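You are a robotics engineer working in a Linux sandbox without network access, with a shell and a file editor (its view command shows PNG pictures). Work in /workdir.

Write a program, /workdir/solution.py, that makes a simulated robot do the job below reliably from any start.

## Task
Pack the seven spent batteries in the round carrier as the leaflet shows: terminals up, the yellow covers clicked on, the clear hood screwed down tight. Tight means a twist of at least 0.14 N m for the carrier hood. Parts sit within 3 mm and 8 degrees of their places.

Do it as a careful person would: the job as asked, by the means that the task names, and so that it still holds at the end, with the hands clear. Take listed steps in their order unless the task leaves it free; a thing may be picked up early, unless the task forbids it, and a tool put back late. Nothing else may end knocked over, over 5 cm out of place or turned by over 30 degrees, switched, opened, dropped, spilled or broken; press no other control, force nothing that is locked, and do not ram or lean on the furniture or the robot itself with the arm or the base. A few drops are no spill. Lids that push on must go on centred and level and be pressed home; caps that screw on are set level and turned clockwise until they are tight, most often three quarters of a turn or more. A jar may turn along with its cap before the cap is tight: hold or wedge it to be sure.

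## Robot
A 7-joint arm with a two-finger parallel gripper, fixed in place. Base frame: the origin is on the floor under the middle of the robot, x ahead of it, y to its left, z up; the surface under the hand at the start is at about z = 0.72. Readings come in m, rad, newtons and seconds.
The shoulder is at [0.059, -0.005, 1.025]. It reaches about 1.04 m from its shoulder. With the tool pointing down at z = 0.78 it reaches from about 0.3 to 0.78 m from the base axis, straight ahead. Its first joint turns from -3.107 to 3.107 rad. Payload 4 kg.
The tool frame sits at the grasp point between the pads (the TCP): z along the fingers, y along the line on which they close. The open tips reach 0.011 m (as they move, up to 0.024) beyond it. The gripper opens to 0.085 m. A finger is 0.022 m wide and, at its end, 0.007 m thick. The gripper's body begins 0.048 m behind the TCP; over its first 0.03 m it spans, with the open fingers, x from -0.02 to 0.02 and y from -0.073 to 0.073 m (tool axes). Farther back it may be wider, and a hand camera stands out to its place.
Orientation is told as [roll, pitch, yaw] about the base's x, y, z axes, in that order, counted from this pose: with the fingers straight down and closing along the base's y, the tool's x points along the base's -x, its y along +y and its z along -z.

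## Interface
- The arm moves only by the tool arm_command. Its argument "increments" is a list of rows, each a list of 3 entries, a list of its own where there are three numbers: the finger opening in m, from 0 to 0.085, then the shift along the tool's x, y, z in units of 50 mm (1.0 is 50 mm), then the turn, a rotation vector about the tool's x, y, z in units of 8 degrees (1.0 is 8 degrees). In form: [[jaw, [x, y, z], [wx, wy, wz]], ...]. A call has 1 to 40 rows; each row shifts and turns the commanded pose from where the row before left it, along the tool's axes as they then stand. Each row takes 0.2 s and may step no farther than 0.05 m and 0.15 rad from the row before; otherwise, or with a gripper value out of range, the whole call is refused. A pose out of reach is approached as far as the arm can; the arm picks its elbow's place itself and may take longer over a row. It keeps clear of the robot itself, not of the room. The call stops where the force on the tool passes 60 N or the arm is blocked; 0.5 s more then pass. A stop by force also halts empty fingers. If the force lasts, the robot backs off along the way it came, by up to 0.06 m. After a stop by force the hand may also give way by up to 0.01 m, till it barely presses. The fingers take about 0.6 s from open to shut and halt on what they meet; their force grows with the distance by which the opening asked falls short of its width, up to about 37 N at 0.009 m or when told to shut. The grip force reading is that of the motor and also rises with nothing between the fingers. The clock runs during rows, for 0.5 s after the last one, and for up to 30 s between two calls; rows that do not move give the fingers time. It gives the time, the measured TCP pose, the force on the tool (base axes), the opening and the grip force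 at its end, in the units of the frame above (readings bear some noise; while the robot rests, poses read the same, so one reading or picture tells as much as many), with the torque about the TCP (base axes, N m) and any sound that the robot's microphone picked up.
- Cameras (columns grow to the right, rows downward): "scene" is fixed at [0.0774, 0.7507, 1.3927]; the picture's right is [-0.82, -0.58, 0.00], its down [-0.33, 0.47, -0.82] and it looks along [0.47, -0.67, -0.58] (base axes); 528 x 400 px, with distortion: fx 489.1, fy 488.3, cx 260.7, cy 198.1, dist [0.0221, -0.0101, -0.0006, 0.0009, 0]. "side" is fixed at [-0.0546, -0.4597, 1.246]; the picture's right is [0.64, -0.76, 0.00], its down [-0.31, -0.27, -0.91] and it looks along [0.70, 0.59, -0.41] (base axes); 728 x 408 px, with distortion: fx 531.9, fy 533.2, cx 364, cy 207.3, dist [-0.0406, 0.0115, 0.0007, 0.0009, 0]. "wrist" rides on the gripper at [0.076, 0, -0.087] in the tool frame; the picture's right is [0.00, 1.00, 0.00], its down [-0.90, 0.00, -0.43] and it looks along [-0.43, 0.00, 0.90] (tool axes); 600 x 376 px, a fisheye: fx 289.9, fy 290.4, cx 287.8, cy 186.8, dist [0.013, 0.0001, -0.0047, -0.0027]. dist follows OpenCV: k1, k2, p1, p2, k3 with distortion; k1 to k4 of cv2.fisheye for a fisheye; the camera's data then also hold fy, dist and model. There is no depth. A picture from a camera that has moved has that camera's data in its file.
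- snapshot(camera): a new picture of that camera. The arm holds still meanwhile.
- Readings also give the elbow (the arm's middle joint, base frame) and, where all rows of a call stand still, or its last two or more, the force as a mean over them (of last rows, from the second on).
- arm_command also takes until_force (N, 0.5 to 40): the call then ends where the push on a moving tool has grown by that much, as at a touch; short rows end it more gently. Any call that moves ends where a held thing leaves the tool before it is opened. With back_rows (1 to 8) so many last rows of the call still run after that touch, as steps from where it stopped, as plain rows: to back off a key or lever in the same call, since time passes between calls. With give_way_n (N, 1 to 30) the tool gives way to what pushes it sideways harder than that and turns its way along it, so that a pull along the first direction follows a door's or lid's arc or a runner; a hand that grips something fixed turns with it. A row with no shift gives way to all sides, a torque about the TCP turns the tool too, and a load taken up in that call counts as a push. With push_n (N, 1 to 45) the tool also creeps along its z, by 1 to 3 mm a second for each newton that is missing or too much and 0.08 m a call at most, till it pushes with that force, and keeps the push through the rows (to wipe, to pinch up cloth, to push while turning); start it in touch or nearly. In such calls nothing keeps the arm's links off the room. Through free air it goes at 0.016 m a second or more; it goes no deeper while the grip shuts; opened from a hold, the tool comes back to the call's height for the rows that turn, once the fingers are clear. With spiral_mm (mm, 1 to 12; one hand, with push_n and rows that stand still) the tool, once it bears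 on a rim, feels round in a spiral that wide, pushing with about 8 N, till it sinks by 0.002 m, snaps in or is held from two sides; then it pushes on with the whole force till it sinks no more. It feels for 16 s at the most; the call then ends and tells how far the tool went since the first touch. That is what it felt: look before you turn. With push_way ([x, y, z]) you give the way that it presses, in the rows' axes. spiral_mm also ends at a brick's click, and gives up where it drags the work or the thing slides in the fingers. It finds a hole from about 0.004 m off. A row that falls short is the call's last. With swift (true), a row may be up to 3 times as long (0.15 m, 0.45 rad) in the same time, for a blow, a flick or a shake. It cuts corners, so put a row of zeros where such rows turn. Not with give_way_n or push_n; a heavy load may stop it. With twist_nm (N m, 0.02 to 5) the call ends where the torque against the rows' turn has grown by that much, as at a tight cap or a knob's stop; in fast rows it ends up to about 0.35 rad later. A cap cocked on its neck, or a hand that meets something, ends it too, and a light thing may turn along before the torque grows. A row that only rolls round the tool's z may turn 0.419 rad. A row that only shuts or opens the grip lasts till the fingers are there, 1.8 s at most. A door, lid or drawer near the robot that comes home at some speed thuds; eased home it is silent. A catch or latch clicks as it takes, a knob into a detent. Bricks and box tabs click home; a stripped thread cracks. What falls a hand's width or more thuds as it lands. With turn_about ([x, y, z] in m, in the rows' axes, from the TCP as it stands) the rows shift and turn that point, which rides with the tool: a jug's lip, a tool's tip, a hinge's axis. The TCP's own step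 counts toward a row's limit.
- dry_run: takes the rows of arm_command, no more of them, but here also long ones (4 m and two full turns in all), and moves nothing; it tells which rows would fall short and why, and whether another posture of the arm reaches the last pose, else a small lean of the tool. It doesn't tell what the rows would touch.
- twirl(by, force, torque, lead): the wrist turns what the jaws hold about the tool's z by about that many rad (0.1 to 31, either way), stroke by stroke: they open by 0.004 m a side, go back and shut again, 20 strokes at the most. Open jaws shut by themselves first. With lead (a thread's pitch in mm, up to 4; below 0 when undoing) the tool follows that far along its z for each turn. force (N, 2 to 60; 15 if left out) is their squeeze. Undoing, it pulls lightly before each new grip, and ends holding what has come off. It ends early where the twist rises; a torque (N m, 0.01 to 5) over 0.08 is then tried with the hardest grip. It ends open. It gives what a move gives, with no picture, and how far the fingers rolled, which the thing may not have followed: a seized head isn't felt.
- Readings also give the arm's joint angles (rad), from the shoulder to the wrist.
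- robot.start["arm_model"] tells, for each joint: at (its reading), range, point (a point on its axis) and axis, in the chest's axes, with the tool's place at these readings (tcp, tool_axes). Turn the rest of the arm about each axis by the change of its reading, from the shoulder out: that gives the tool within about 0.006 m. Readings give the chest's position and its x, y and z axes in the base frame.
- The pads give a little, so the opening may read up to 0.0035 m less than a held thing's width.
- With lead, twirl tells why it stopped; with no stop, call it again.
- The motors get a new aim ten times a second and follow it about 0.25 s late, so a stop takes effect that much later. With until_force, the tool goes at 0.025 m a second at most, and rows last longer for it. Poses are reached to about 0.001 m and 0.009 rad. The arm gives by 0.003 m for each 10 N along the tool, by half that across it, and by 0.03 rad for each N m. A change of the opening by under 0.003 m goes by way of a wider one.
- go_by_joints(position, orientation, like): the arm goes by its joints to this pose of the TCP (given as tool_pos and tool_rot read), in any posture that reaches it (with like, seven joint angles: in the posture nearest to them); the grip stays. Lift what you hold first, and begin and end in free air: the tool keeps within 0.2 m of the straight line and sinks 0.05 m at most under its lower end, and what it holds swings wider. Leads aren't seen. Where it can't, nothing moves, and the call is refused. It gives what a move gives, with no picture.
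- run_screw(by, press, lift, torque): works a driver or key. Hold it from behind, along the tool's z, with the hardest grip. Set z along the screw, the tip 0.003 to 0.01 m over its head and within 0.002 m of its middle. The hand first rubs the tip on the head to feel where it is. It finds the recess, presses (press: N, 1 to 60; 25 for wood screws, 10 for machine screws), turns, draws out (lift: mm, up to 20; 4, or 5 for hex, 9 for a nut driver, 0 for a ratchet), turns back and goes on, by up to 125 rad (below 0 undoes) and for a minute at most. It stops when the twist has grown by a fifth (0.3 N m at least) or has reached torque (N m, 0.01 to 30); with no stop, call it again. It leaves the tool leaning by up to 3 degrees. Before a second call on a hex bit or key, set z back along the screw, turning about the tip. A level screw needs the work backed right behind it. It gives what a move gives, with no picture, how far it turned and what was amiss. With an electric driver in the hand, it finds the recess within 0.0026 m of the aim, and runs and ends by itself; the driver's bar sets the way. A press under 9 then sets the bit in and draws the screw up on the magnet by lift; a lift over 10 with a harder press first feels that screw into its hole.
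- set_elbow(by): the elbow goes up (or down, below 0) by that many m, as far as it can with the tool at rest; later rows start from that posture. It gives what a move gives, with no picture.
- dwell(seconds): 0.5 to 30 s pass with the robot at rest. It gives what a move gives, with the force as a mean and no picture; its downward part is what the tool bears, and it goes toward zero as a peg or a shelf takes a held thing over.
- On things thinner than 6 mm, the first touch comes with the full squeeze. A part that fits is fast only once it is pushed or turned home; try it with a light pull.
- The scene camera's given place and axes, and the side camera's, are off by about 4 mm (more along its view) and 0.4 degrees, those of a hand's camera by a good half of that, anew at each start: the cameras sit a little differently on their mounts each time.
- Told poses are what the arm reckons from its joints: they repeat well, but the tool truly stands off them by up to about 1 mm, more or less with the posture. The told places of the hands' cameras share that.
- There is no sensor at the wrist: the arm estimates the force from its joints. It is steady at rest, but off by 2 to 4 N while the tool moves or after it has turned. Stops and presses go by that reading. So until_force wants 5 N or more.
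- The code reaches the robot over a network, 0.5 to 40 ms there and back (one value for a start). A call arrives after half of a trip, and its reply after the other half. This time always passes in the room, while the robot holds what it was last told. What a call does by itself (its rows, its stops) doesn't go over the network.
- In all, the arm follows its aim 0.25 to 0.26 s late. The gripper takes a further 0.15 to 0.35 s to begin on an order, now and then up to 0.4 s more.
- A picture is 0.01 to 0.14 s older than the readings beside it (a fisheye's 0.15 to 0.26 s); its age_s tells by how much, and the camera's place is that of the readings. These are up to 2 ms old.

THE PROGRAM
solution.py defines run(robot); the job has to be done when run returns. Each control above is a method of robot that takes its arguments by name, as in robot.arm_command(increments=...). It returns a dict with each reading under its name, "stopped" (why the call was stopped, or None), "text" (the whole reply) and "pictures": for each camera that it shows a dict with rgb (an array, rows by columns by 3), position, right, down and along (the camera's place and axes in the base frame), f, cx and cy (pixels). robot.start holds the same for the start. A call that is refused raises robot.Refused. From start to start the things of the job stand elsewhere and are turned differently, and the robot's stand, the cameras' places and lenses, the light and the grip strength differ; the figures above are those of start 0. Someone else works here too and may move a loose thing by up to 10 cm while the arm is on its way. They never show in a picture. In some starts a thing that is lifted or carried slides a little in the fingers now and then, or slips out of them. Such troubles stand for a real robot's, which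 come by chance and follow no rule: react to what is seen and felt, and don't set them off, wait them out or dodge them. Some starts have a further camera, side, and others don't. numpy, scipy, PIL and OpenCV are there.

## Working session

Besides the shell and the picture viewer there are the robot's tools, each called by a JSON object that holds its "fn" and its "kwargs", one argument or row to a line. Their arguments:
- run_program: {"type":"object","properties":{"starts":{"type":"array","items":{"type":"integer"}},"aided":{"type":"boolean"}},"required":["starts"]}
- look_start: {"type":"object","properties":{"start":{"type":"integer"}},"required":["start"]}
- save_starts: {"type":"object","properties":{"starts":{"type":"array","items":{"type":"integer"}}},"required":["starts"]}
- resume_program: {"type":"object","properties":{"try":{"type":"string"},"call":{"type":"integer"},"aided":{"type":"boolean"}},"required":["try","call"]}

Start 0 reads:
t: 0.0
tool_pos: [0.4845, -0.2461, 1.0635]
tool_rot: [0.0, 0.0, 0.0]
wrist_force: [0.0, 0.0, 0.0]
wrist_torque: [0.0, 0.0, 0.0]
grip_width: 0.0851
finger_force: 0.1
joint angles: [-0.162, 0.469, 0.616, 1.257, -0.265, 1.496, -2.395]
elbow: [0.2499, -0.0379, 1.398]
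chest position: [-0.0001, -0.0, 1.0246]
chest axes: [[1.0, 0.0, 0.0], [0.0, 1.0, 0.0], [0.0, 0.0, 1.0]]
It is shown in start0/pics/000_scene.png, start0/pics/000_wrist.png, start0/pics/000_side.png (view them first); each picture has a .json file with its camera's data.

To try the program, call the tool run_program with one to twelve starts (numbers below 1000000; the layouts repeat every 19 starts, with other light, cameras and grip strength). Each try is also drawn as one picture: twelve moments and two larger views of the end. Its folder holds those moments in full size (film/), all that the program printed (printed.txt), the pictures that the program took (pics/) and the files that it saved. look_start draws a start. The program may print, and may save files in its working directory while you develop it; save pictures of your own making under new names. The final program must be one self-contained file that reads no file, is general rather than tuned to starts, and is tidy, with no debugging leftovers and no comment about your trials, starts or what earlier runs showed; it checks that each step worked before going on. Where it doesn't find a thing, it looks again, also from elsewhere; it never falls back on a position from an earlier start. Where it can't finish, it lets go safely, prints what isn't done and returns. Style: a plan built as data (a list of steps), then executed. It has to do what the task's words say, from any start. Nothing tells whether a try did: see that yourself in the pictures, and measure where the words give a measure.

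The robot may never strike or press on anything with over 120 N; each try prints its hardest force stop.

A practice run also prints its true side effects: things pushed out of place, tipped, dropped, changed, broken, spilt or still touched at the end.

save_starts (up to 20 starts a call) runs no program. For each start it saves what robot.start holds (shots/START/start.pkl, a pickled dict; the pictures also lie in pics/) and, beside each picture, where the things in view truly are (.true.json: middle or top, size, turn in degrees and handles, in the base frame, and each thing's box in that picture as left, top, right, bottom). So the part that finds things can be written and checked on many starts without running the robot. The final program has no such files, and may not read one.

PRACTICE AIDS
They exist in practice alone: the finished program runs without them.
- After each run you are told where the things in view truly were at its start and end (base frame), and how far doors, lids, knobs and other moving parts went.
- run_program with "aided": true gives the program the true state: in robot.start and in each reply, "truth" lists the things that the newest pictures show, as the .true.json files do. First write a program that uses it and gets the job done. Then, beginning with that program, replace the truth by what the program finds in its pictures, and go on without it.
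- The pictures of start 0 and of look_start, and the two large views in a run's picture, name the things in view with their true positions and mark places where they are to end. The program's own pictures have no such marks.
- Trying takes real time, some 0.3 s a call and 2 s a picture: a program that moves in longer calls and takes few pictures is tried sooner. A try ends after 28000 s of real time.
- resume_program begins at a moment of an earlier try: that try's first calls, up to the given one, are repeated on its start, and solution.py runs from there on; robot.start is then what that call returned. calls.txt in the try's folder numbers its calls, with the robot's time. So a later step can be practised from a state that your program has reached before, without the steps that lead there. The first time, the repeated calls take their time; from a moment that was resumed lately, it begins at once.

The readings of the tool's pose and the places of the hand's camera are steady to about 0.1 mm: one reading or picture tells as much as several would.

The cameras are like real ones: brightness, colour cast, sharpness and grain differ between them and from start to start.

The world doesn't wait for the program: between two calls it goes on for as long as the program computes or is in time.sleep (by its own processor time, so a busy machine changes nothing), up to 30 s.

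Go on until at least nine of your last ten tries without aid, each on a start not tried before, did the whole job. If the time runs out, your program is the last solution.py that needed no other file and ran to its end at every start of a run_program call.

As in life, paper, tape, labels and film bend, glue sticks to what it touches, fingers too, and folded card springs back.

```bash
cd /workdir; ls -laR . | head -50; cat start0/pics/*.json; nproc; free -g; python3 -c "import cv2, scipy, numpy; print(cv2.__version__, scipy.__version__, numpy.__version__)"; pip list 2>/dev/null
```

```text
.:
total 16
drwxr-xr-x  4 agent agent 4096 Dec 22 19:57 .
drwxr-xr-x 22 root  root  4096 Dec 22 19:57 ..
drwxr-xr-x  2 agent agent 4096 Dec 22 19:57 pics
drwxr-xr-x  3 agent agent 4096 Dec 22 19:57 start0

./pics:
total 8
drwxr-xr-x 2 agent agent 4096 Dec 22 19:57 .
drwxr-xr-x 4 agent agent 4096 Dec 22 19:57 ..

./start0:
total 12
drwxr-xr-x 3 agent agent 4096 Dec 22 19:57 .
drwxr-xr-x 4 agent agent 4096 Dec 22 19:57 ..
drwxr-xr-x 2 agent agent 4096 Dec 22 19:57 pics

./start0/pics:
total 1040
drwxr-xr-x 2 agent agent   4096 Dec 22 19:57 .
drwxr-xr-x 3 agent agent   4096 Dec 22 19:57 ..
-rw-r--r-- 1 agent agent    277 Jan  1  1970 000_scene.json
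-rw-r--r-- 1 agent agent 333419 Jan  1  1970 000_scene.png
-rw-r--r-- 1 agent agent    277 Jan  1  1970 000_side.json
-rw-r--r-- 1 agent agent 389482 Jan  1  1970 000_side.png
-rw-r--r-- 1 agent agent    271 Jan  1  1970 000_wrist.json
-rw-r--r-- 1 agent agent 313229 Jan  1  1970 000_wrist.png
{"position": [0.0774, 0.7507, 1.3927], "right": [-0.8158, -0.5784, 0.0], "down": [-0.3336, 0.4706, -0.8169], "along": [0.4725, -0.6664, -0.5768], "f": 489.1, "cx": 260.7, "cy": 198.1, "fy": 488.3, "dist": [0.0221, -0.0101, -0.0006, 0.0009, 0], "model": "radial", "age_s": 0.09}{"position": [-0.0546, -0.4597, 1.246], "right": [0.6444, -0.7647, 0.0], "down": [-0.3147, -0.2652, -0.9114], "along": [0.6969, 0.5873, -0.4116], "f": 531.9, "cx": 364.0, "cy": 207.3, "fy": 533.2, "dist": [-0.0406, 0.0115, 0.0007, 0.0009, 0], "model": "radial", "age_s": 0.068}{"position": [0.4091, -0.2463, 1.1503], "right": [0.0008, 1.0, -0.0008], "down": [0.903, -0.0004, 0.4296], "along": [0.4296, -0.001, -0.903], "f": 289.9, "cx": 287.8, "cy": 186.8, "fy": 290.4, "dist": [0.013, 0.0001, -0.0047, -0.0027], "model": "fisheye", "age_s": 0.206}2
               total        used        free      shared  buff/cache   available
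Mem:               3           0           3           0           0           3
Swap:              0           0           0
4.12.0 1.16.1 2.3.5
```

View /workdir/start0/pics/000_scene.png

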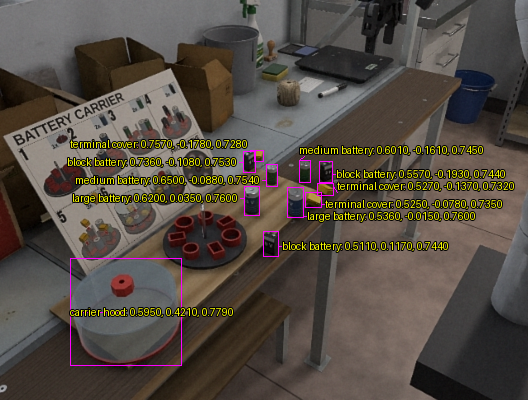

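View /workdir/start0/pics/000_wrist.png

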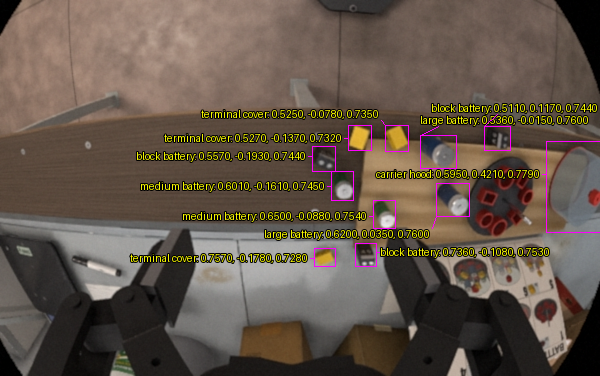

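View /workdir/start0/pics/000_side.png

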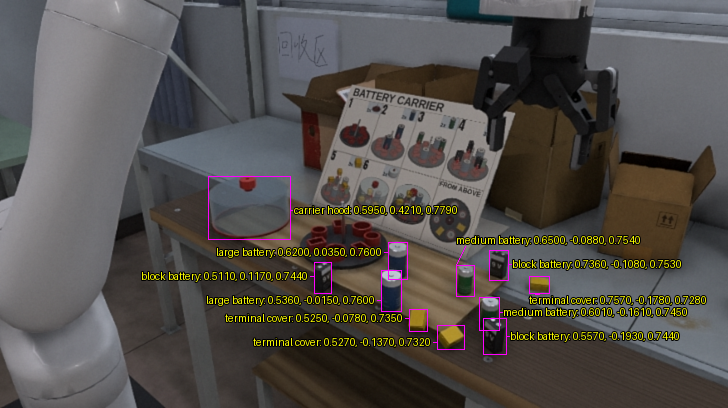

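{"fn": "save_starts", "kwargs": {
  "starts": [0,1,2,3,4,5,6,7,8,9,10,11,12,13,14,15,16,17,18]
}}

```text
shots/0: start.pkl, pics/000_scene.true.json, pics/000_wrist.true.json, pics/000_side.true.json
shots/1: start.pkl, pics/000_scene.true.json, pics/000_wrist.true.json, pics/000_side.true.json
shots/2: start.pkl, pics/000_scene.true.json, pics/000_wrist.true.json, pics/000_side.true.json
shots/3: start.pkl, pics/000_scene.true.json, pics/000_wrist.true.json, pics/000_side.true.json
shots/4: start.pkl, pics/000_scene.true.json, pics/000_wrist.true.json, pics/000_side.true.json
shots/5: start.pkl, pics/000_scene.true.json, pics/000_wrist.true.json, pics/000_side.true.json
shots/6: start.pkl, pics/000_scene.true.json, pics/000_wrist.true.json, pics/000_side.true.json
shots/7: start.pkl, pics/000_scene.true.json, pics/000_wrist.true.json, pics/000_side.true.json
shots/8: start.pkl, pics/000_scene.true.json, pics/000_wrist.true.json, pics/000_side.true.json
shots/9: start.pkl, pics/000_scene.true.json, pics/000_wrist.true.json, pics/000_side.true.json
shots/10: start.pkl, pics/000_scene.true.json, pics/000_wrist.true.json, pics/000_side.true.json
shots/11: start.pkl, pics/000_scene.true.json, pics/000_wrist.true.json, pics/000_side.true.json
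shots/12: start.pkl, pics/000_scene.true.json, pics/000_wrist.true.json, pics/000_side.true.json
shots/13: start.pkl, pics/000_scene.true.json, pics/000_wrist.true.json, pics/000_side.true.json
shots/14: start.pkl, pics/000_scene.true.json, pics/000_wrist.true.json, pics/000_side.true.json
shots/15: start.pkl, pics/000_scene.true.json, pics/000_wrist.true.json, pics/000_side.true.json
shots/16: start.pkl, pics/000_scene.true.json, pics/000_wrist.true.json, pics/000_side.true.json
shots/17: start.pkl, pics/000_scene.true.json, pics/000_wrist.true.json, pics/000_side.true.json
shots/18: start.pkl, pics/000_scene.true.json, pics/000_wrist.true.json, pics/000_side.true.json
```

```bash
cd /workdir; ls shots/0 shots/0/pics shots/1/pics; cat shots/0/pics/000_scene.true.json; echo; python3 -c "
import pickle
d=pickle.load(open('shots/0/start.pkl','rb'))
for k,v in d.items():
    if k=='pictures':
        for c,p in v.items(): print(c,{a:(b if a!='rgb' else b.shape) for a,b in p.items()})
    else: print(k,v)
"
```

```text
shots/0:
pics
start.pkl

shots/0/pics:
000_scene.json
000_scene.png
000_scene.true.json
000_side.json
000_side.png
000_side.true.json
000_wrist.json
000_wrist.png
000_wrist.true.json

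shots/1/pics:
000_scene.json
000_scene.png
000_scene.true.json
000_side.json
000_side.png
000_side.true.json
000_wrist.json
000_wrist.png
000_wrist.true.json
{"time_s": 0.0, "things": [{"name": "large battery", "centre": [0.536, -0.015, 0.76], "size": [0.033, 0.033, 0.062], "yaw": 144.0, "tilt": 0, "foot_top_z": [0.729, 0.79], "box": [287, 187, 303, 217]}, {"name": "block battery", "centre": [0.557, -0.193, 0.744], "size": [0.026, 0.018, 0.048], "yaw": 67.0, "tilt": 0, "foot_top_z": [0.72, 0.768], "box": [319, 161, 332, 182]}, {"name": "medium battery", "centre": [0.601, -0.161, 0.745], "size": [0.026, 0.026, 0.05], "yaw": 98.0, "tilt": 0, "foot_top_z": [0.72, 0.77], "box": [299, 160, 310, 182]}, {"name": "block battery", "centre": [0.511, 0.117, 0.744], "size": [0.026, 0.018, 0.048], "yaw": -174.0, "tilt": 0, "foot_top_z": [0.72, 0.768], "box": [263, 231, 278, 256]}, {"name": "large battery", "centre": [0.62, 0.035, 0.76], "size": [0.033, 0.033, 0.062], "yaw": -174.0, "tilt": 0, "foot_top_z": [0.729, 0.79], "box": [244, 186, 259, 215]}, {"name": "block battery", "centre": [0.736, -0.108, 0.753], "size": [0.026, 0.018, 0.048], "yaw": 89.0, "tilt": 0, "foot_top_z": [0.729, 0.777], "box": [243, 151, 255, 172]}, {"name": "medium battery", "centre": [0.65, -0.088, 0.754], "size": [0.026, 0.026, 0.05], "yaw": 54.0, "tilt": 0, "foot_top_z": [0.729, 0.779], "box": [266, 164, 277, 186]}, {"name": "terminal cover", "centre": [0.757, -0.178, 0.728], "size": [0.031, 0.022, 0.016], "yaw": -64.0, "tilt": 0, "foot_top_z": [0.72, 0.736], "box": [254, 150, 263, 161]}, {"name": "terminal cover", "centre": [0.525, -0.078, 0.735], "size": [0.031, 0.022, 0.016], "yaw": 27.0, "tilt": 26, "foot_top_z": [0.72, 0.751], "box": [305, 192, 321, 207]}, {"name": "terminal cover", "centre": [0.527, -0.137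, 0.732], "size": [0.031, 0.022, 0.016], "yaw": 167.0, "tilt": 25, "foot_top_z": [0.72, 0.744], "box": [317, 183, 333, 195]}, {"name": "carrier hood", "centre": [0.595, 0.421, 0.779], "size": [0.169, 0.169, 0.1], "yaw": -165.0, "tilt": 0, "foot_top_z": [0.729, 0.829], "box": [70, 258, 181, 365]}]}
stopped None
text t: 0.0
tool_pos: [0.4845, -0.2461, 1.0635]
tool_rot: [0.0, 0.0, 0.0]
wrist_force: [0.0, 0.0, 0.0]
wrist_torque: [0.0, 0.0, 0.0]
grip_width: 0.0851
finger_force: 0.1
joint angles: [-0.162, 0.469, 0.616, 1.257, -0.265, 1.496, -2.395]
elbow: [0.2499, -0.0379, 1.398]
chest position: [-0.0001, -0.0, 1.0246]
chest axes: [[1.0, 0.0, 0.0], [0.0, 1.0, 0.0], [0.0, 0.0, 1.0]]
t 0.0
tool_pos [0.4845, -0.2461, 1.0635]
tool_rot [0.0, 0.0, 0.0]
wrist_force [0.0, 0.0, 0.0]
wrist_torque [0.0, 0.0, 0.0]
grip_width 0.0851
finger_force 0.1
joint angles [-0.162, 0.469, 0.616, 1.257, -0.265, 1.496, -2.395]
elbow [0.2499, -0.0379, 1.398]
chest position [-0.0001, -0.0, 1.0246]
chest axes [[1.0, 0.0, 0.0], [0.0, 1.0, 0.0], [0.0, 0.0, 1.0]]
scene {'position': array([0.0774, 0.7507, 1.3927]), 'right': array([-0.8158, -0.5784,  0.    ]), 'down': array([-0.3336,  0.4706, -0.8169]), 'along': array([ 0.4725, -0.6664, -0.5768]), 'f': 489.1, 'cx': 260.7, 'cy': 198.1, 'fy': 488.3, 'dist': array([ 0.0221, -0.0101, -0.0006,  0.0009,  0.    ]), 'model': 'radial', 'age_s': 0.09, 'rgb': (400, 528, 3)}
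wrist {'position': array([ 0.4091, -0.2463,  1.1503]), 'right': array([ 8.e-04,  1.e+00, -8.e-04]), 'down': array([ 9.030e-01, -4.000e-04,  4.296e-01]), 'along': array([ 0.4296, -0.001 , -0.903 ]), 'f': 289.9, 'cx': 287.8, 'cy': 186.8, 'fy': 290.4, 'dist': array([ 0.013 ,  0.0001, -0.0047, -0.0027]), 'model': 'fisheye', 'age_s': 0.206, 'rgb': (376, 600, 3)}
side {'position': array([-0.0546, -0.4597,  1.246 ]), 'right': array([ 0.6444, -0.7647,  0.    ]), 'down': array([-0.3147, -0.2652, -0.9114]), 'along': array([ 0.6969,  0.5873, -0.4116]), 'f': 531.9, 'cx': 364.0, 'cy': 207.3, 'fy': 533.2, 'dist': array([-0.0406,  0.0115,  0.0007,  0.0009,  0.    ]), 'model': 'radial', 'age_s': 0.068, 'rgb': (408, 728, 3)}
arm_model {'at': [-0.16301, 0.46967, 0.61645, 1.25629, -0.26546, 1.49522, -2.39494], 'range': [[-3.05433, 3.05433], [-2.19911, 2.19911], [-3.05433, 3.05433], [0.03491, 2.53073], [-3.05433, 3.05433], [-2.04204, 2.04204], [-3.05433, 3.05433]], 'point': [[0.06, 0.0, -0.1284], [0.0591, -0.0053, 0.0], [0.1521, -0.027, 0.1876], [0.2501, -0.0379, 0.3735], [0.4067, -0.1745, 0.3561], [0.4843, -0.2462, 0.3481], [0.4844, -0.2461, 0.1807]], 'axis': [[0.0, 0.0, 1.0], [0.1623, 0.9867, 0.0], [-0.4466, 0.0735, -0.8917], [0.6411, 0.7215, -0.2617], [-0.7317, 0.6775, 0.0754], [0.6794, 0.7338, -0.0001], [0.0, 0.0002, 1.0]], 'slides': [False, False, False, False, False, False, False], 'tcp': [0.4844, -0.2461, 0.0386], 'tool_axes': [[-1.0, 0.0003, 0.0], [0.0003, 1.0, -0.0002], [0.0, -0.0002, -1.0]]}
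```

```bash
cd /workdir; cat > show.py <<'E'
import pickle, json, numpy as np, cv2
ims=[];imw=[]
for s in range(19):
    d=pickle.load(open(f'shots/{s}/start.pkl','rb'))
    print('START',s,d['tool_pos'],d['tool_rot'],list(d['pictures']),d['arm_model']['point'][1],d['chest position'], [ (c,p['rgb'].shape[:2],p['f'],p['model'],np.round(p['position'],2).tolist()) for c,p in d['pictures'].items()])
    seen={}
    for c in d['pictures']:
        for t in json.load(open(f'shots/{s}/pics/000_{c}.true.json'))['things']:
            seen[(t['name'],tuple(t['centre']))]=t
    for k in sorted(seen):
        t=seen[k]; print('   ',t['name'],t['centre'],t['size'],t['yaw'],t['tilt'],t['foot_top_z'])
E
python3 show.py
```

```text
START 0 [0.4845, -0.2461, 1.0635] [0.0, 0.0, 0.0] ['scene', 'wrist', 'side'] [0.0591, -0.0053, 0.0] [-0.0001, -0.0, 1.0246] [('scene', (400, 528), 489.1, 'radial', [0.08, 0.75, 1.39]), ('wrist', (376, 600), 289.9, 'fisheye', [0.41, -0.25, 1.15]), ('side', (408, 728), 531.9, 'radial', [-0.05, -0.46, 1.25])]
    block battery [0.511, 0.117, 0.744] [0.026, 0.018, 0.048] -174.0 0 [0.72, 0.768]
    block battery [0.557, -0.193, 0.744] [0.026, 0.018, 0.048] 67.0 0 [0.72, 0.768]
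    block battery [0.736, -0.108, 0.753] [0.026, 0.018, 0.048] 89.0 0 [0.729, 0.777]
    carrier hood [0.595, 0.421, 0.779] [0.169, 0.169, 0.1] -165.0 0 [0.729, 0.829]
    large battery [0.536, -0.015, 0.76] [0.033, 0.033, 0.062] 144.0 0 [0.729, 0.79]
    large battery [0.62, 0.035, 0.76] [0.033, 0.033, 0.062] -174.0 0 [0.729, 0.79]
    medium battery [0.601, -0.161, 0.745] [0.026, 0.026, 0.05] 98.0 0 [0.72, 0.77]
    medium battery [0.65, -0.088, 0.754] [0.026, 0.026, 0.05] 54.0 0 [0.729, 0.779]
    terminal cover [0.525, -0.078, 0.735] [0.031, 0.022, 0.016] 27.0 26 [0.72, 0.751]
    terminal cover [0.527, -0.137, 0.732] [0.031, 0.022, 0.016] 167.0 25 [0.72, 0.744]
    terminal cover [0.757, -0.178, 0.728] [0.031, 0.022, 0.016] -64.0 0 [0.72, 0.736]
START 1 [0.5318, -0.1129, 0.9712] [0.0, -0.002, 0.0] ['scene', 'wrist', 'side'] [0.0612, -0.0052, 0.0] [0.0001, 0.0, 1.0249] [('scene', (400, 528), 461.6, 'radial', [0.08, 0.7, 1.41]), ('wrist', (376, 600), 289.9, 'fisheye', [0.46, -0.11, 1.06]), ('side', (408, 728), 531.9, 'radial', [0.0, -0.58, 1.26])]
    battery board [0.585, 0.08, 0.724] [0.61, 0.21, 0.009] -90.0 0 [0.72, 0.729]
    battery carrier [0.585, 0.08, 0.779] [0.176, 0.176, 0.1] -90.0 0 [0.729, 0.829]
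    block battery [0.517, -0.246, 0.744] [0.026, 0.018, 0.048] -15.0 0 [0.72, 0.768]
    block battery [0.522, 0.227, 0.753] [0.026, 0.018, 0.048] 2.0 0 [0.729, 0.777]
    block battery [0.585, -0.126, 0.753] [0.026, 0.018, 0.048] -91.0 0 [0.729, 0.777]
    carrier hood [0.57, 0.384, 0.779] [0.169, 0.169, 0.1] -76.0 0 [0.729, 0.829]
    large battery [0.535, -0.1, 0.76] [0.033, 0.033, 0.062] 36.0 0 [0.729, 0.79]
    large battery [0.779, -0.197, 0.751] [0.033, 0.033, 0.062] 134.0 0 [0.72, 0.781]
    leaflet [0.8, 0.08, 0.853] [0.42, 0.193, 0.265] -90.0 0 [0.72, 0.985]
    medium battery [0.624, -0.043, 0.754] [0.026, 0.026, 0.05] 74.0 0 [0.729, 0.779]
    medium battery [0.672, -0.208, 0.754] [0.026, 0.026, 0.05] 61.0 0 [0.729, 0.779]
    plain carton [0.949, -0.114, 0.816] [0.146, 0.003, 0.182] -106.0 0 [0.725, 0.907]Traceback (most recent call last):
  File "/workdir/show.py", line 11, in <module>
    t=seen[k]; print('   ',t['name'],t['centre'],t['size'],t['yaw'],t['tilt'],t['foot_top_z'])
                                                 ~^^^^^^^^
KeyError: 'size'
```

```bash
cd /workdir; cat > show.py <<'E'
import pickle, json, numpy as np, cv2
ims=[];imw=[]
for s in range(19):
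    d=pickle.load(open(f'shots/{s}/start.pkl','rb'))
    print('START',s,d['tool_pos'],d['tool_rot'],list(d['pictures']),d['arm_model']['point'][1],d['chest position'][2], [ (c,p['f'],np.round(p['position'],2).tolist()) for c,p in d['pictures'].items()])
    seen={}
    for c in d['pictures']:
        for t in json.load(open(f'shots/{s}/pics/000_{c}.true.json'))['things']:
            if 'size' not in t:
                if s==1: print('  ??',t)
                continue
            seen[(t['name'],tuple(t['centre']))]=t
    for k in sorted(seen):
        t=seen[k]; print('  ',t['name'][:14],*t['centre'],'|',t['yaw'],t['tilt'],t['foot_top_z'][0], *( [t['size']] if t['name'] not in ('block battery','large battery','medium battery','terminal cover','carrier hood') else []))
E
python3 show.py
```

```text
START 0 [0.4845, -0.2461, 1.0635] [0.0, 0.0, 0.0] ['scene', 'wrist', 'side'] [0.0591, -0.0053, 0.0] 1.0246 [('scene', 489.1, [0.08, 0.75, 1.39]), ('wrist', 289.9, [0.41, -0.25, 1.15]), ('side', 531.9, [-0.05, -0.46, 1.25])]
   block battery 0.511 0.117 0.744 | -174.0 0 0.72
   block battery 0.557 -0.193 0.744 | 67.0 0 0.72
   block battery 0.736 -0.108 0.753 | 89.0 0 0.729
   carrier hood 0.595 0.421 0.779 | -165.0 0 0.729
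   large battery 0.536 -0.015 0.76 | 144.0 0 0.729
   large battery 0.62 0.035 0.76 | -174.0 0 0.729
   medium battery 0.601 -0.161 0.745 | 98.0 0 0.72
   medium battery 0.65 -0.088 0.754 | 54.0 0 0.729
   terminal cover 0.525 -0.078 0.735 | 27.0 26 0.72
   terminal cover 0.527 -0.137 0.732 | 167.0 25 0.72
   terminal cover 0.757 -0.178 0.728 | -64.0 0 0.72
START 1 [0.5318, -0.1129, 0.9712] [0.0, -0.002, 0.0] ['scene', 'wrist', 'side'] [0.0612, -0.0052, 0.0] 1.0249 [('scene', 461.6, [0.08, 0.7, 1.41]), ('wrist', 289.9, [0.46, -0.11, 1.06]), ('side', 531.9, [0.0, -0.58, 1.26])]
  ?? {'name': 'plain carton top front flap', 'centre': [0.95, -0.114, 0.944], 'handles': [[0.951, -0.114, 0.969]], 'moves': 'turns', 'axis': [0.28, 0.96, 0.0], 'pivot': [0.949, -0.114, 0.907], 'now': 2.0, 'shut_open': [90.0, 0.0], 'box': [105, 46, 157, 81]}
  ?? {'name': 'plain carton top front flap', 'centre': [0.95, -0.114, 0.944], 'handles': [[0.951, -0.114, 0.969]], 'moves': 'turns', 'axis': [0.28, 0.96, 0.0], 'pivot': [0.949, -0.114, 0.907], 'now': 2.0, 'shut_open': [90.0, 0.0]}
  ?? {'name': 'plain carton top front flap', 'centre': [0.95, -0.114, 0.944], 'handles': [[0.951, -0.114, 0.969]], 'moves': 'turns', 'axis': [0.28, 0.96, 0.0], 'pivot': [0.949, -0.114, 0.907], 'now': 2.0, 'shut_open': [90.0, 0.0], 'box': [517, 99, 575, 153]}
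   battery board 0.585 0.08 0.724 | -90.0 0 0.72 [0.61, 0.21, 0.009]
   battery carrie 0.585 0.08 0.779 | -90.0 0 0.729 [0.176, 0.176, 0.1]
   block battery 0.517 -0.246 0.744 | -15.0 0 0.72
   block battery 0.522 0.227 0.753 | 2.0 0 0.729
   block battery 0.585 -0.126 0.753 | -91.0 0 0.729
   carrier hood 0.57 0.384 0.779 | -76.0 0 0.729
   large battery 0.535 -0.1 0.76 | 36.0 0 0.729
   large battery 0.779 -0.197 0.751 | 134.0 0 0.72
   leaflet 0.8 0.08 0.853 | -90.0 0 0.72 [0.42, 0.193, 0.265]
   medium battery 0.624 -0.043 0.754 | 74.0 0 0.729
   medium battery 0.672 -0.208 0.754 | 61.0 0 0.729
   plain carton 0.949 -0.114 0.816 | -106.0 0 0.725 [0.146, 0.003, 0.182]
   terminal cover 0.472 -0.163 0.735 | -50.0 22 0.72
   terminal cover 0.604 -0.302 0.728 | 136.0 0 0.72
   terminal cover 0.739 -0.253 0.728 | -168.0 0 0.72
START 2 [0.4322, -0.3084, 1.0295] [0.0, 0.0, 0.0] ['scene', 'wrist', 'side'] [0.0575, -0.0048, 0.0] 1.0248 [('scene', 476.5, [0.39, -0.73, 1.36]), ('wrist', 289.9, [0.36, -0.31, 1.12]), ('side', 531.9, [0.04, 0.71, 1.09])]
   block battery 0.561 0.015 0.744 | -37.0 0 0.72
   block battery 0.564 -0.259 0.744 | 103.0 0 0.72
   block battery 0.782 -0.262 0.733 | -7.0 90 0.72
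   carrier hood 0.685 0.288 0.779 | -90.0 0 0.729
   large battery 0.691 -0.119 0.76 | -26.0 0 0.729
   large battery 0.763 -0.054 0.76 | 8.0 0 0.729
   medium battery 0.565 0.189 0.745 | 123.0 0 0.72
   medium battery 0.768 -0.316 0.745 | -62.0 0 0.72
   terminal cover 0.564 -0.161 0.733 | -62.0 30 0.72
   terminal cover 0.614 -0.249 0.728 | -144.0 0 0.72
   terminal cover 0.658 -0.323 0.728 | -24.0 0 0.72
START 3 [0.378, 0.3745, 1.0098] [0.0, 0.0, 0.0] ['scene', 'wrist', 'side'] [0.0641, -0.0035, 0.0] 1.0248 [('scene', 491.6, [0.17, -0.54, 1.37]), ('wrist', 289.9, [0.3, 0.37, 1.1]), ('side', 531.9, [-0.33, -1.24, 1.17])]
   battery board 0.585 0.18 0.724 | -90.0 0 0.72 [0.61, 0.21, 0.009]
   battery carrie 0.585 0.18 0.779 | -90.0 0 0.729 [0.176, 0.176, 0.1]
   block battery 0.475 -0.141 0.744 | -6.0 0 0.72
   block battery 0.562 -0.172 0.744 | 96.0 0 0.72
   block battery 0.747 -0.074 0.744 | 158.0 0 0.72
   carrier hood 0.579 0.409 0.779 | 8.0 0 0.729
   large battery 0.457 0.224 0.751 | 4.0 0 0.72
   large battery 0.669 -0.014 0.76 | 168.0 0 0.729
   medium battery 0.454 -0.024 0.745 | 68.0 0 0.72
   medium battery 0.817 -0.123 0.745 | 111.0 0 0.72
   terminal cover 0.546 -0.074 0.737 | -76.0 0 0.729
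   terminal cover 0.633 -0.18 0.728 | 16.0 0 0.72
   terminal cover 0.649 0.044 0.737 | -30.0 0 0.729
START 4 [0.5096, -0.1873, 0.9783] [0.0, 0.002, 0.0] ['scene', 'wrist', 'side'] [0.0602, -0.0054, 0.0] 1.0248 [('scene', 458.4, [0.22, 0.56, 1.49]), ('wrist', 289.9, [0.43, -0.19, 1.07]), ('side', 531.9, [0.09, -0.56, 1.26])]
   battery board 0.685 0.08 0.724 | -90.0 0 0.72 [0.61, 0.21, 0.009]
   battery carrie 0.685 0.08 0.779 | -90.0 0 0.729 [0.176, 0.176, 0.1]
   block battery 0.671 -0.316 0.744 | -123.0 0 0.72
   block battery 0.735 -0.307 0.744 | -161.0 0 0.72
   block battery 0.814 -0.28 0.744 | -127.0 0 0.72
   carrier hood 0.643 0.317 0.779 | 81.0 0 0.729
   large battery 0.56 0.008 0.751 | -91.0 0 0.72
   large battery 0.765 -0.09 0.76 | -100.0 0 0.729
   medium battery 0.566 -0.213 0.745 | -98.0 0 0.72
   medium battery 0.595 -0.159 0.754 | -133.0 0 0.729
   terminal cover 0.581 -0.09 0.737 | -120.0 0 0.729
   terminal cover 0.679 -0.124 0.737 | 113.0 0 0.729
   terminal cover 0.898 -0.19 0.728 | 32.0 0 0.72
START 5 [0.4874, -0.2408, 0.9927] [0.0, 0.0, 0.0] ['scene', 'wrist', 'side'] [0.059, -0.0053, 0.0] 1.0249 [('scene', 538.8, [-0.28, 1.29, 1.79]), ('wrist', 289.9, [0.41, -0.24, 1.08]), ('side', 531.9, [-0.01, -0.61, 1.07])]
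   block battery 0.455 -0.085 0.744 | 85.0 0 0.72
   block battery 0.505 -0.237 0.744 | -95.0 0 0.72
   block battery 0.635 -0.016 0.753 | -157.0 0 0.729
   carrier hood 0.56 0.407 0.779 | 140.0 0 0.729
   large battery 0.574 0.009 0.76 | -87.0 0 0.729
   large battery 0.597 -0.08 0.76 | 77.0 0 0.729
   medium battery 0.513 -0.016 0.754 | 147.0 0 0.729
   medium battery 0.625 -0.267 0.745 | -167.0 0 0.72
   terminal cover 0.561 -0.228 0.728 | 118.0 0 0.72
   terminal cover 0.616 -0.208 0.728 | 122.0 0 0.72
   terminal cover 0.684 -0.153 0.737 | 28.0 0 0.729
START 6 [0.4554, -0.0679, 1.0555] [0.002, -0.002, -0.002] ['scene', 'wrist', 'side'] [0.0648, 0.0025, 0.0] 1.0247 [('scene', 520.8, [0.15, -0.56, 1.42]), ('wrist', 289.9, [0.38, -0.07, 1.14]), ('side', 531.9, [0.26, 0.81, 1.18])]
   battery board 0.635 0.08 0.724 | -90.0 0 0.72 [0.61, 0.21, 0.009]
   battery carrie 0.635 0.08 0.779 | -90.0 0 0.729 [0.176, 0.176, 0.1]
   block battery 0.509 -0.21 0.744 | 156.0 0 0.72
   block battery 0.532 -0.042 0.753 | -123.0 0 0.729
   block battery 0.789 -0.227 0.744 | -113.0 0 0.72
   carrier hood 0.61 0.299 0.779 | -169.0 0 0.729
   large battery 0.669 -0.162 0.76 | 60.0 0 0.729
   large battery 0.702 -0.268 0.736 | 180.0 90 0.713
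   medium battery 0.564 -0.247 0.745 | 41.0 0 0.72
   medium battery 0.589 -0.318 0.745 | 138.0 0 0.72
   terminal cover 0.622 -0.231 0.735 | 26.0 27 0.72
   terminal cover 0.649 -0.105 0.737 | 101.0 0 0.729
   terminal cover 0.667 -0.324 0.728 | 141.0 0 0.72
START 7 [0.4497, -0.3051, 1.0622] [0.0, 0.0, -0.001] ['scene', 'wrist', 'side'] [0.0578, -0.0049, 0.0] 1.025 [('scene', 375.2, [0.18, 0.51, 1.58]), ('wrist', 289.9, [0.37, -0.31, 1.15]), ('side', 531.9, [0.09, -0.63, 1.15])]
   block battery 0.514 0.075 0.744 | -60.0 0 0.72
   block battery 0.644 -0.198 0.744 | -81.0 0 0.72
   block battery 0.713 -0.133 0.753 | 39.0 0 0.729
   carrier hood 0.597 0.351 0.779 | 62.0 0 0.729
   large battery 0.633 -0.115 0.76 | 34.0 0 0.729
   large battery 0.782 -0.223 0.751 | 87.0 0 0.72
   medium battery 0.545 -0.239 0.745 | -78.0 0 0.72
   medium battery 0.617 -0.257 0.745 | 11.0 0 0.72
   terminal cover 0.563 -0.076 0.737 | 116.0 0 0.729
   terminal cover 0.686 0.0 0.737 | 128.0 0 0.729
   terminal cover 0.699 -0.071 0.737 | 34.0 0 0.729
START 8 [0.4227, 0.1831, 0.9902] [0.0, 0.0, 0.002] ['scene', 'wrist', 'side'] [0.06, -0.0054, 0.0] 1.0248 [('scene', 538.8, [0.41, -0.48, 1.38]), ('wrist', 289.9, [0.35, 0.18, 1.08]), ('side', 531.9, [0.54, -1.32, 1.3])]
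   battery board 0.357 0.258 0.724 | -45.0 0 0.72 [0.61, 0.21, 0.009]
   battery carrie 0.357 0.258 0.779 | -45.0 0 0.729 [0.176, 0.176, 0.1]
   block battery 0.414 0.028 0.744 | -61.0 0 0.72
   block battery 0.539 0.179 0.753 | -82.0 0 0.729
   block battery 0.659 0.186 0.744 | 16.0 0 0.72
   carrier hood 0.142 0.469 0.779 | 63.0 0 0.729
   large battery 0.571 0.142 0.76 | -145.0 0 0.729
   large battery 0.697 0.235 0.751 | 140.0 0 0.72
   leaflet 0.517 0.418 0.853 | -45.0 0 0.72 [0.42, 0.193, 0.265]
   medium battery 0.468 0.043 0.754 | -136.0 0 0.729
   medium battery 0.581 -0.003 0.733 | -134.0 90 0.715
   plain carton 0.751 0.379 0.816 | -61.0 0 0.725 [0.146, 0.003, 0.182]
   terminal cover 0.179 0.308 0.737 | 47.0 0 0.729
   terminal cover 0.484 0.152 0.737 | 94.0 0 0.729
   terminal cover 0.542 0.082 0.737 | -95.0 0 0.729
START 9 [0.3194, 0.3679, 1.0128] [0.002, 0.0, 0.0] ['scene', 'wrist', 'side'] [0.0642, -0.0033, 0.0] 1.0249 [('scene', 488.7, [0.16, -0.38, 1.53]), ('wrist', 289.9, [0.24, 0.37, 1.1]), ('side', 531.9, [0.06, 0.89, 1.1])]
   battery board 0.585 0.18 0.724 | -90.0 0 0.72 [0.61, 0.21, 0.009]
   battery carrie 0.585 0.18 0.779 | -90.0 0 0.729 [0.176, 0.176, 0.1]
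   block battery 0.614 -0.149 0.744 | 136.0 0 0.72
   block battery 0.654 -0.104 0.753 | 127.0 0 0.729
   block battery 0.698 -0.19 0.744 | 173.0 0 0.72
   carrier hood 0.527 0.427 0.779 | 42.0 6 0.719
   large battery 0.46 -0.023 0.751 | 148.0 0 0.72
   large battery 0.584 -0.061 0.76 | 64.0 0 0.729
   medium battery 0.645 -0.042 0.754 | 136.0 0 0.729
   medium battery 0.777 -0.121 0.745 | 153.0 0 0.72
   terminal cover 0.461 0.04 0.728 | -60.0 0 0.72
   terminal cover 0.516 -0.228 0.728 | -16.0 0 0.72
   terminal cover 0.617 0.052 0.737 | -159.0 0 0.729
START 10 [0.4103, -0.295, 1.034] [0.0, 0.0, 0.0] ['scene', 'wrist', 'side'] [0.0572, -0.0046, 0.0] 1.0248 [('scene', 448.9, [0.25, 0.74, 1.42]), ('wrist', 289.9, [0.33, -0.29, 1.12]), ('side', 531.9, [0.23, -0.71, 1.06])]
   block battery 0.591 -0.282 0.744 | 71.0 0 0.72
   block battery 0.623 -0.104 0.753 | -11.0 0 0.729
   block battery 0.747 -0.275 0.744 | 121.0 0 0.72
   carrier hood 0.649 0.372 0.779 | -65.0 0 0.729
   large battery 0.677 -0.077 0.76 | -150.0 0 0.729
   large battery 0.848 -0.147 0.736 | 94.0 90 0.717
   medium battery 0.645 -0.234 0.745 | 76.0 0 0.72
   medium battery 0.771 -0.085 0.754 | 78.0 0 0.729
   terminal cover 0.563 0.014 0.732 | -122.0 28 0.72
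   terminal cover 0.564 -0.078 0.728 | -107.0 0 0.72
   terminal cover 0.672 -0.167 0.737 | 140.0 0 0.729
START 11 [0.4137, 0.0974, 1.0775] [0.0, 0.0, 0.0] ['scene', 'wrist', 'side'] [0.0568, -0.0043, 0.0] 1.0248 [('scene', 415.6, [-0.01, 0.63, 1.53]), ('wrist', 289.9, [0.34, 0.1, 1.16]), ('side', 521.0, [0.14, -0.66, 1.21])]
   battery board 0.535 0.13 0.724 | -90.0 0 0.72 [0.61, 0.21, 0.009]
   battery carrie 0.535 0.13 0.779 | -90.0 0 0.729 [0.176, 0.176, 0.1]
   block battery 0.405 -0.114 0.744 | -5.0 0 0.72
   block battery 0.485 -0.092 0.753 | 98.0 0 0.729
   block battery 0.552 -0.031 0.753 | 93.0 0 0.729
   carrier hood 0.512 0.432 0.779 | -140.0 0 0.729
   large battery 0.588 -0.164 0.76 | -142.0 0 0.729
   large battery 0.76 -0.13 0.751 | -15.0 0 0.72
   leaflet 0.75 0.13 0.853 | -90.0 0 0.72 [0.42, 0.193, 0.265]
   medium battery 0.411 -0.174 0.745 | 35.0 0 0.72
   medium battery 0.529 -0.25 0.745 | -69.0 0 0.72
   terminal cover 0.458 0.0 0.737 | -19.0 0 0.729
   terminal cover 0.487 -0.194 0.731 | 172.0 90 0.72
   terminal cover 0.658 -0.23 0.728 | -154.0 0 0.72
START 12 [0.4985, -0.0293, 1.0061] [0.0, 0.0, -0.002] ['scene', 'wrist', 'side'] [0.0564, -0.004, 0.0] 1.0248 [('scene', 411.5, [0.13, 0.54, 1.56]), ('wrist', 289.9, [0.42, -0.03, 1.09]), ('side', 488.7, [0.33, -0.69, 1.2])]
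   battery board 0.685 0.13 0.724 | -90.0 0 0.72 [0.61, 0.21, 0.009]
   battery carrie 0.685 0.13 0.779 | -90.0 0 0.729 [0.176, 0.176, 0.1]
   block battery 0.602 -0.004 0.753 | 151.0 0 0.729
   block battery 0.694 -0.127 0.753 | 89.0 0 0.729
   block battery 0.807 -0.181 0.744 | 109.0 0 0.72
   carrier hood 0.623 0.401 0.777 | -125.0 5 0.718
   large battery 0.634 -0.269 0.751 | -167.0 0 0.72
   large battery 0.718 -0.227 0.736 | -179.0 90 0.717
   medium battery 0.553 0.025 0.745 | 82.0 0 0.72
   medium battery 0.758 -0.061 0.754 | 5.0 0 0.729
   terminal cover 0.563 -0.193 0.728 | -15.0 0 0.72
   terminal cover 0.608 -0.102 0.737 | 41.0 0 0.729
   terminal cover 0.684 0.0 0.737 | 135.0 0 0.729
START 13 [0.3357, 0.321, 1.0311] [-0.002, -0.002, 0.004] ['scene', 'wrist', 'side'] [0.0637, -0.0039, 0.0] 1.0248 [('scene', 484.3, [0.16, -0.34, 1.6]), ('wrist', 289.9, [0.26, 0.32, 1.12]), ('side', 531.9, [-0.04, 0.91, 1.05])]
   battery board 0.585 0.18 0.724 | -90.0 0 0.72 [0.61, 0.21, 0.009]
   battery carrie 0.585 0.18 0.779 | -90.0 0 0.729 [0.176, 0.176, 0.1]
   block battery 0.463 0.007 0.744 | -55.0 0 0.72
   block battery 0.567 -0.107 0.753 | -41.0 0 0.729
   block battery 0.774 -0.113 0.744 | 73.0 0 0.72
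   carrier hood 0.569 0.468 0.779 | -112.0 0 0.729
   large battery 0.565 0.051 0.76 | 105.0 0 0.729
   large battery 0.624 -0.085 0.76 | 54.0 0 0.729
   medium battery 0.47 -0.14 0.745 | 121.0 0 0.72
   medium battery 0.59 -0.219 0.745 | -17.0 0 0.72
   terminal cover 0.497 0.301 0.737 | 39.0 0 0.729
   terminal cover 0.549 -0.05 0.737 | -78.0 0 0.729
   terminal cover 0.726 -0.185 0.728 | 109.0 0 0.72
START 14 [0.4528, -0.1154, 1.0358] [0.0, 0.0, -0.002] ['scene', 'wrist', 'side'] [0.0609, -0.0053, 0.0] 1.0248 [('scene', 527.8, [0.09, 0.83, 1.86]), ('wrist', 289.9, [0.38, -0.12, 1.12]), ('side', 531.4, [0.33, -0.65, 1.08])]
   block battery 0.556 0.039 0.753 | 53.0 0 0.729
   block battery 0.624 -0.065 0.753 | -111.0 0 0.729
   block battery 0.778 -0.044 0.733 | 171.0 90 0.72
   carrier hood 0.585 0.471 0.779 | -137.0 0 0.729
   large battery 0.677 -0.014 0.76 | 100.0 0 0.729
   large battery 0.684 -0.073 0.76 | 175.0 0 0.729
   medium battery 0.644 -0.184 0.745 | 37.0 0 0.72
   medium battery 0.698 -0.178 0.745 | -158.0 0 0.72
   terminal cover 0.568 -0.036 0.737 | -40.0 0 0.729
   terminal cover 0.626 0.035 0.737 | -15.0 0 0.729
   terminal cover 0.632 0.105 0.737 | -129.0 0 0.729
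START 15 [0.4573, -0.0505, 1.0599] [0.0, -0.002, -0.002] ['scene', 'wrist', 'side'] [0.0646, 0.0027, 0.0] 1.0247 [('scene', 538.8, [0.0, 0.78, 1.71]), ('wrist', 289.9, [0.38, -0.05, 1.15]), ('side', 531.9, [0.1, -0.63, 1.27])]
   battery board 0.685 0.03 0.724 | -90.0 0 0.72 [0.61, 0.21, 0.009]
   battery carrie 0.685 0.03 0.779 | -90.0 0 0.729 [0.176, 0.176, 0.1]
   block battery 0.563 -0.291 0.744 | 24.0 0 0.72
   block battery 0.709 -0.367 0.744 | -119.0 0 0.72
   block battery 0.866 -0.218 0.744 | -104.0 0 0.72
   carrier hood 0.633 0.309 0.777 | 154.0 5 0.717
   large battery 0.68 -0.182 0.76 | -21.0 0 0.729
   large battery 0.743 -0.213 0.76 | -75.0 0 0.729
   medium battery 0.564 -0.187 0.745 | -177.0 0 0.72
   medium battery 0.616 -0.297 0.745 | -43.0 0 0.72
   terminal cover 0.605 -0.094 0.737 | -123.0 0 0.729
   terminal cover 0.671 -0.093 0.737 | -91.0 0 0.729
   terminal cover 0.715 -0.114 0.737 | -163.0 0 0.729
START 16 [0.3439, -0.2503, 1.0126] [0.0, 0.0, 0.0] ['scene', 'wrist', 'side'] [0.0571, -0.0045, 0.0] 1.0248 [('scene', 534.8, [0.02, 0.71, 1.33]), ('wrist', 289.9, [0.27, -0.25, 1.1]), ('side', 531.9, [-0.16, -0.92, 1.15])]
   block battery 0.46 -0.004 0.744 | 88.0 0 0.72
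   block battery 0.533 -0.206 0.729 | -167.0 90 0.72
   block battery 0.649 0.011 0.753 | 44.0 0 0.729
   carrier hood 0.562 0.388 0.779 | -91.0 0 0.729
   large battery 0.457 0.202 0.751 | 170.0 0 0.72
   large battery 0.611 -0.256 0.751 | -119.0 0 0.72
   medium battery 0.587 -0.005 0.754 | -90.0 0 0.729
   medium battery 0.768 -0.176 0.745 | 28.0 0 0.72
   terminal cover 0.538 -0.249 0.728 | 174.0 0 0.72
   terminal cover 0.582 -0.139 0.737 | -179.0 0 0.729
   terminal cover 0.767 -0.122 0.728 | 62.0 0 0.72
START 17 [0.533, -0.1054, 1.0275] [-0.002, 0.0, -0.002] ['scene', 'wrist', 'side'] [0.0611, -0.0053, 0.0] 1.0248 [('scene', 462.0, [0.13, 0.81, 1.39]), ('wrist', 289.9, [0.46, -0.11, 1.11]), ('side', 531.9, [0.28, -0.69, 1.04])]
   battery board 0.635 0.13 0.724 | -90.0 0 0.72 [0.61, 0.21, 0.009]
   battery carrie 0.635 0.13 0.779 | -90.0 0 0.729 [0.176, 0.176, 0.1]
   block battery 0.589 -0.026 0.753 | -122.0 0 0.729
   block battery 0.645 0.009 0.753 | 3.0 0 0.729
   block battery 0.705 -0.199 0.744 | -4.0 1 0.72
   carrier hood 0.613 0.43 0.779 | -119.0 0 0.729
   large battery 0.571 -0.198 0.751 | -64.0 0 0.72
   large battery 0.799 -0.149 0.751 | 33.0 0 0.72
   leaflet 0.85 0.13 0.853 | -90.0 0 0.72 [0.42, 0.193, 0.265]
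   medium battery 0.568 -0.129 0.754 | 15.0 0 0.729
   medium battery 0.696 -0.086 0.754 | 107.0 0 0.729
   terminal cover 0.51 -0.097 0.728 | -132.0 0 0.72
   terminal cover 0.522 -0.181 0.732 | 99.0 29 0.72
   terminal cover 0.526 0.003 0.736 | -136.0 26 0.72
START 18 [0.4576, -0.1953, 1.0431] [0.0, -0.002, 0.0] ['scene', 'wrist', 'side'] [0.0599, -0.0054, 0.0] 1.0248 [('scene', 538.8, [0.02, 0.81, 1.75]), ('wrist', 289.9, [0.38, -0.19, 1.13]), ('side', 512.6, [0.06, -0.65, 1.19])]
   battery board 0.585 0.08 0.724 | -90.0 0 0.72 [0.61, 0.21, 0.009]
   battery carrie 0.585 0.08 0.779 | -90.0 0 0.729 [0.176, 0.176, 0.1]
   block battery 0.495 -0.302 0.744 | 44.0 0 0.72
   block battery 0.559 -0.046 0.753 | -114.0 0 0.729
   block battery 0.565 -0.315 0.744 | 18.0 0 0.72
   carrier hood 0.577 0.357 0.779 | 94.0 0 0.729
   large battery 0.66 -0.151 0.76 | -171.0 0 0.729
   large battery 0.667 -0.217 0.76 | -51.0 0 0.729
   medium battery 0.524 -0.262 0.733 | 179.0 90 0.718
   medium battery 0.589 -0.091 0.754 | 79.0 0 0.729
   terminal cover 0.468 -0.188 0.733 | -178.0 21 0.72
   terminal cover 0.605 -0.182 0.737 | 46.0 0 0.729
   terminal cover 0.74 -0.207 0.728 | 161.0 0 0.72
```

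```bash
cd /workdir; mkdir -p v; cat > mont.py <<'E'
import pickle, numpy as np, cv2
for cam in ['scene','wrist','side']:
    ims=[]
    for s in range(19):
        d=pickle.load(open(f'shots/{s}/start.pkl','rb'))
        im=d['pictures'][cam]['rgb'][:,:,::-1].copy()
        cv2.putText(im,str(s),(5,25),0,0.8,(0,255,255),2)
        ims.append(im)
    ims.append(np.zeros_like(ims[0])); ims.append(np.zeros_like(ims[0]))
    for k,(a,b) in enumerate([(0,9),(9,18)]):
        g=ims[a:b]
        cv2.imwrite(f'v/m_{cam}{k}.png',np.vstack([np.hstack(g[i:i+3]) for i in range(0,9,3)]))
E
python3 mont.py
```

```text
(no output)
```

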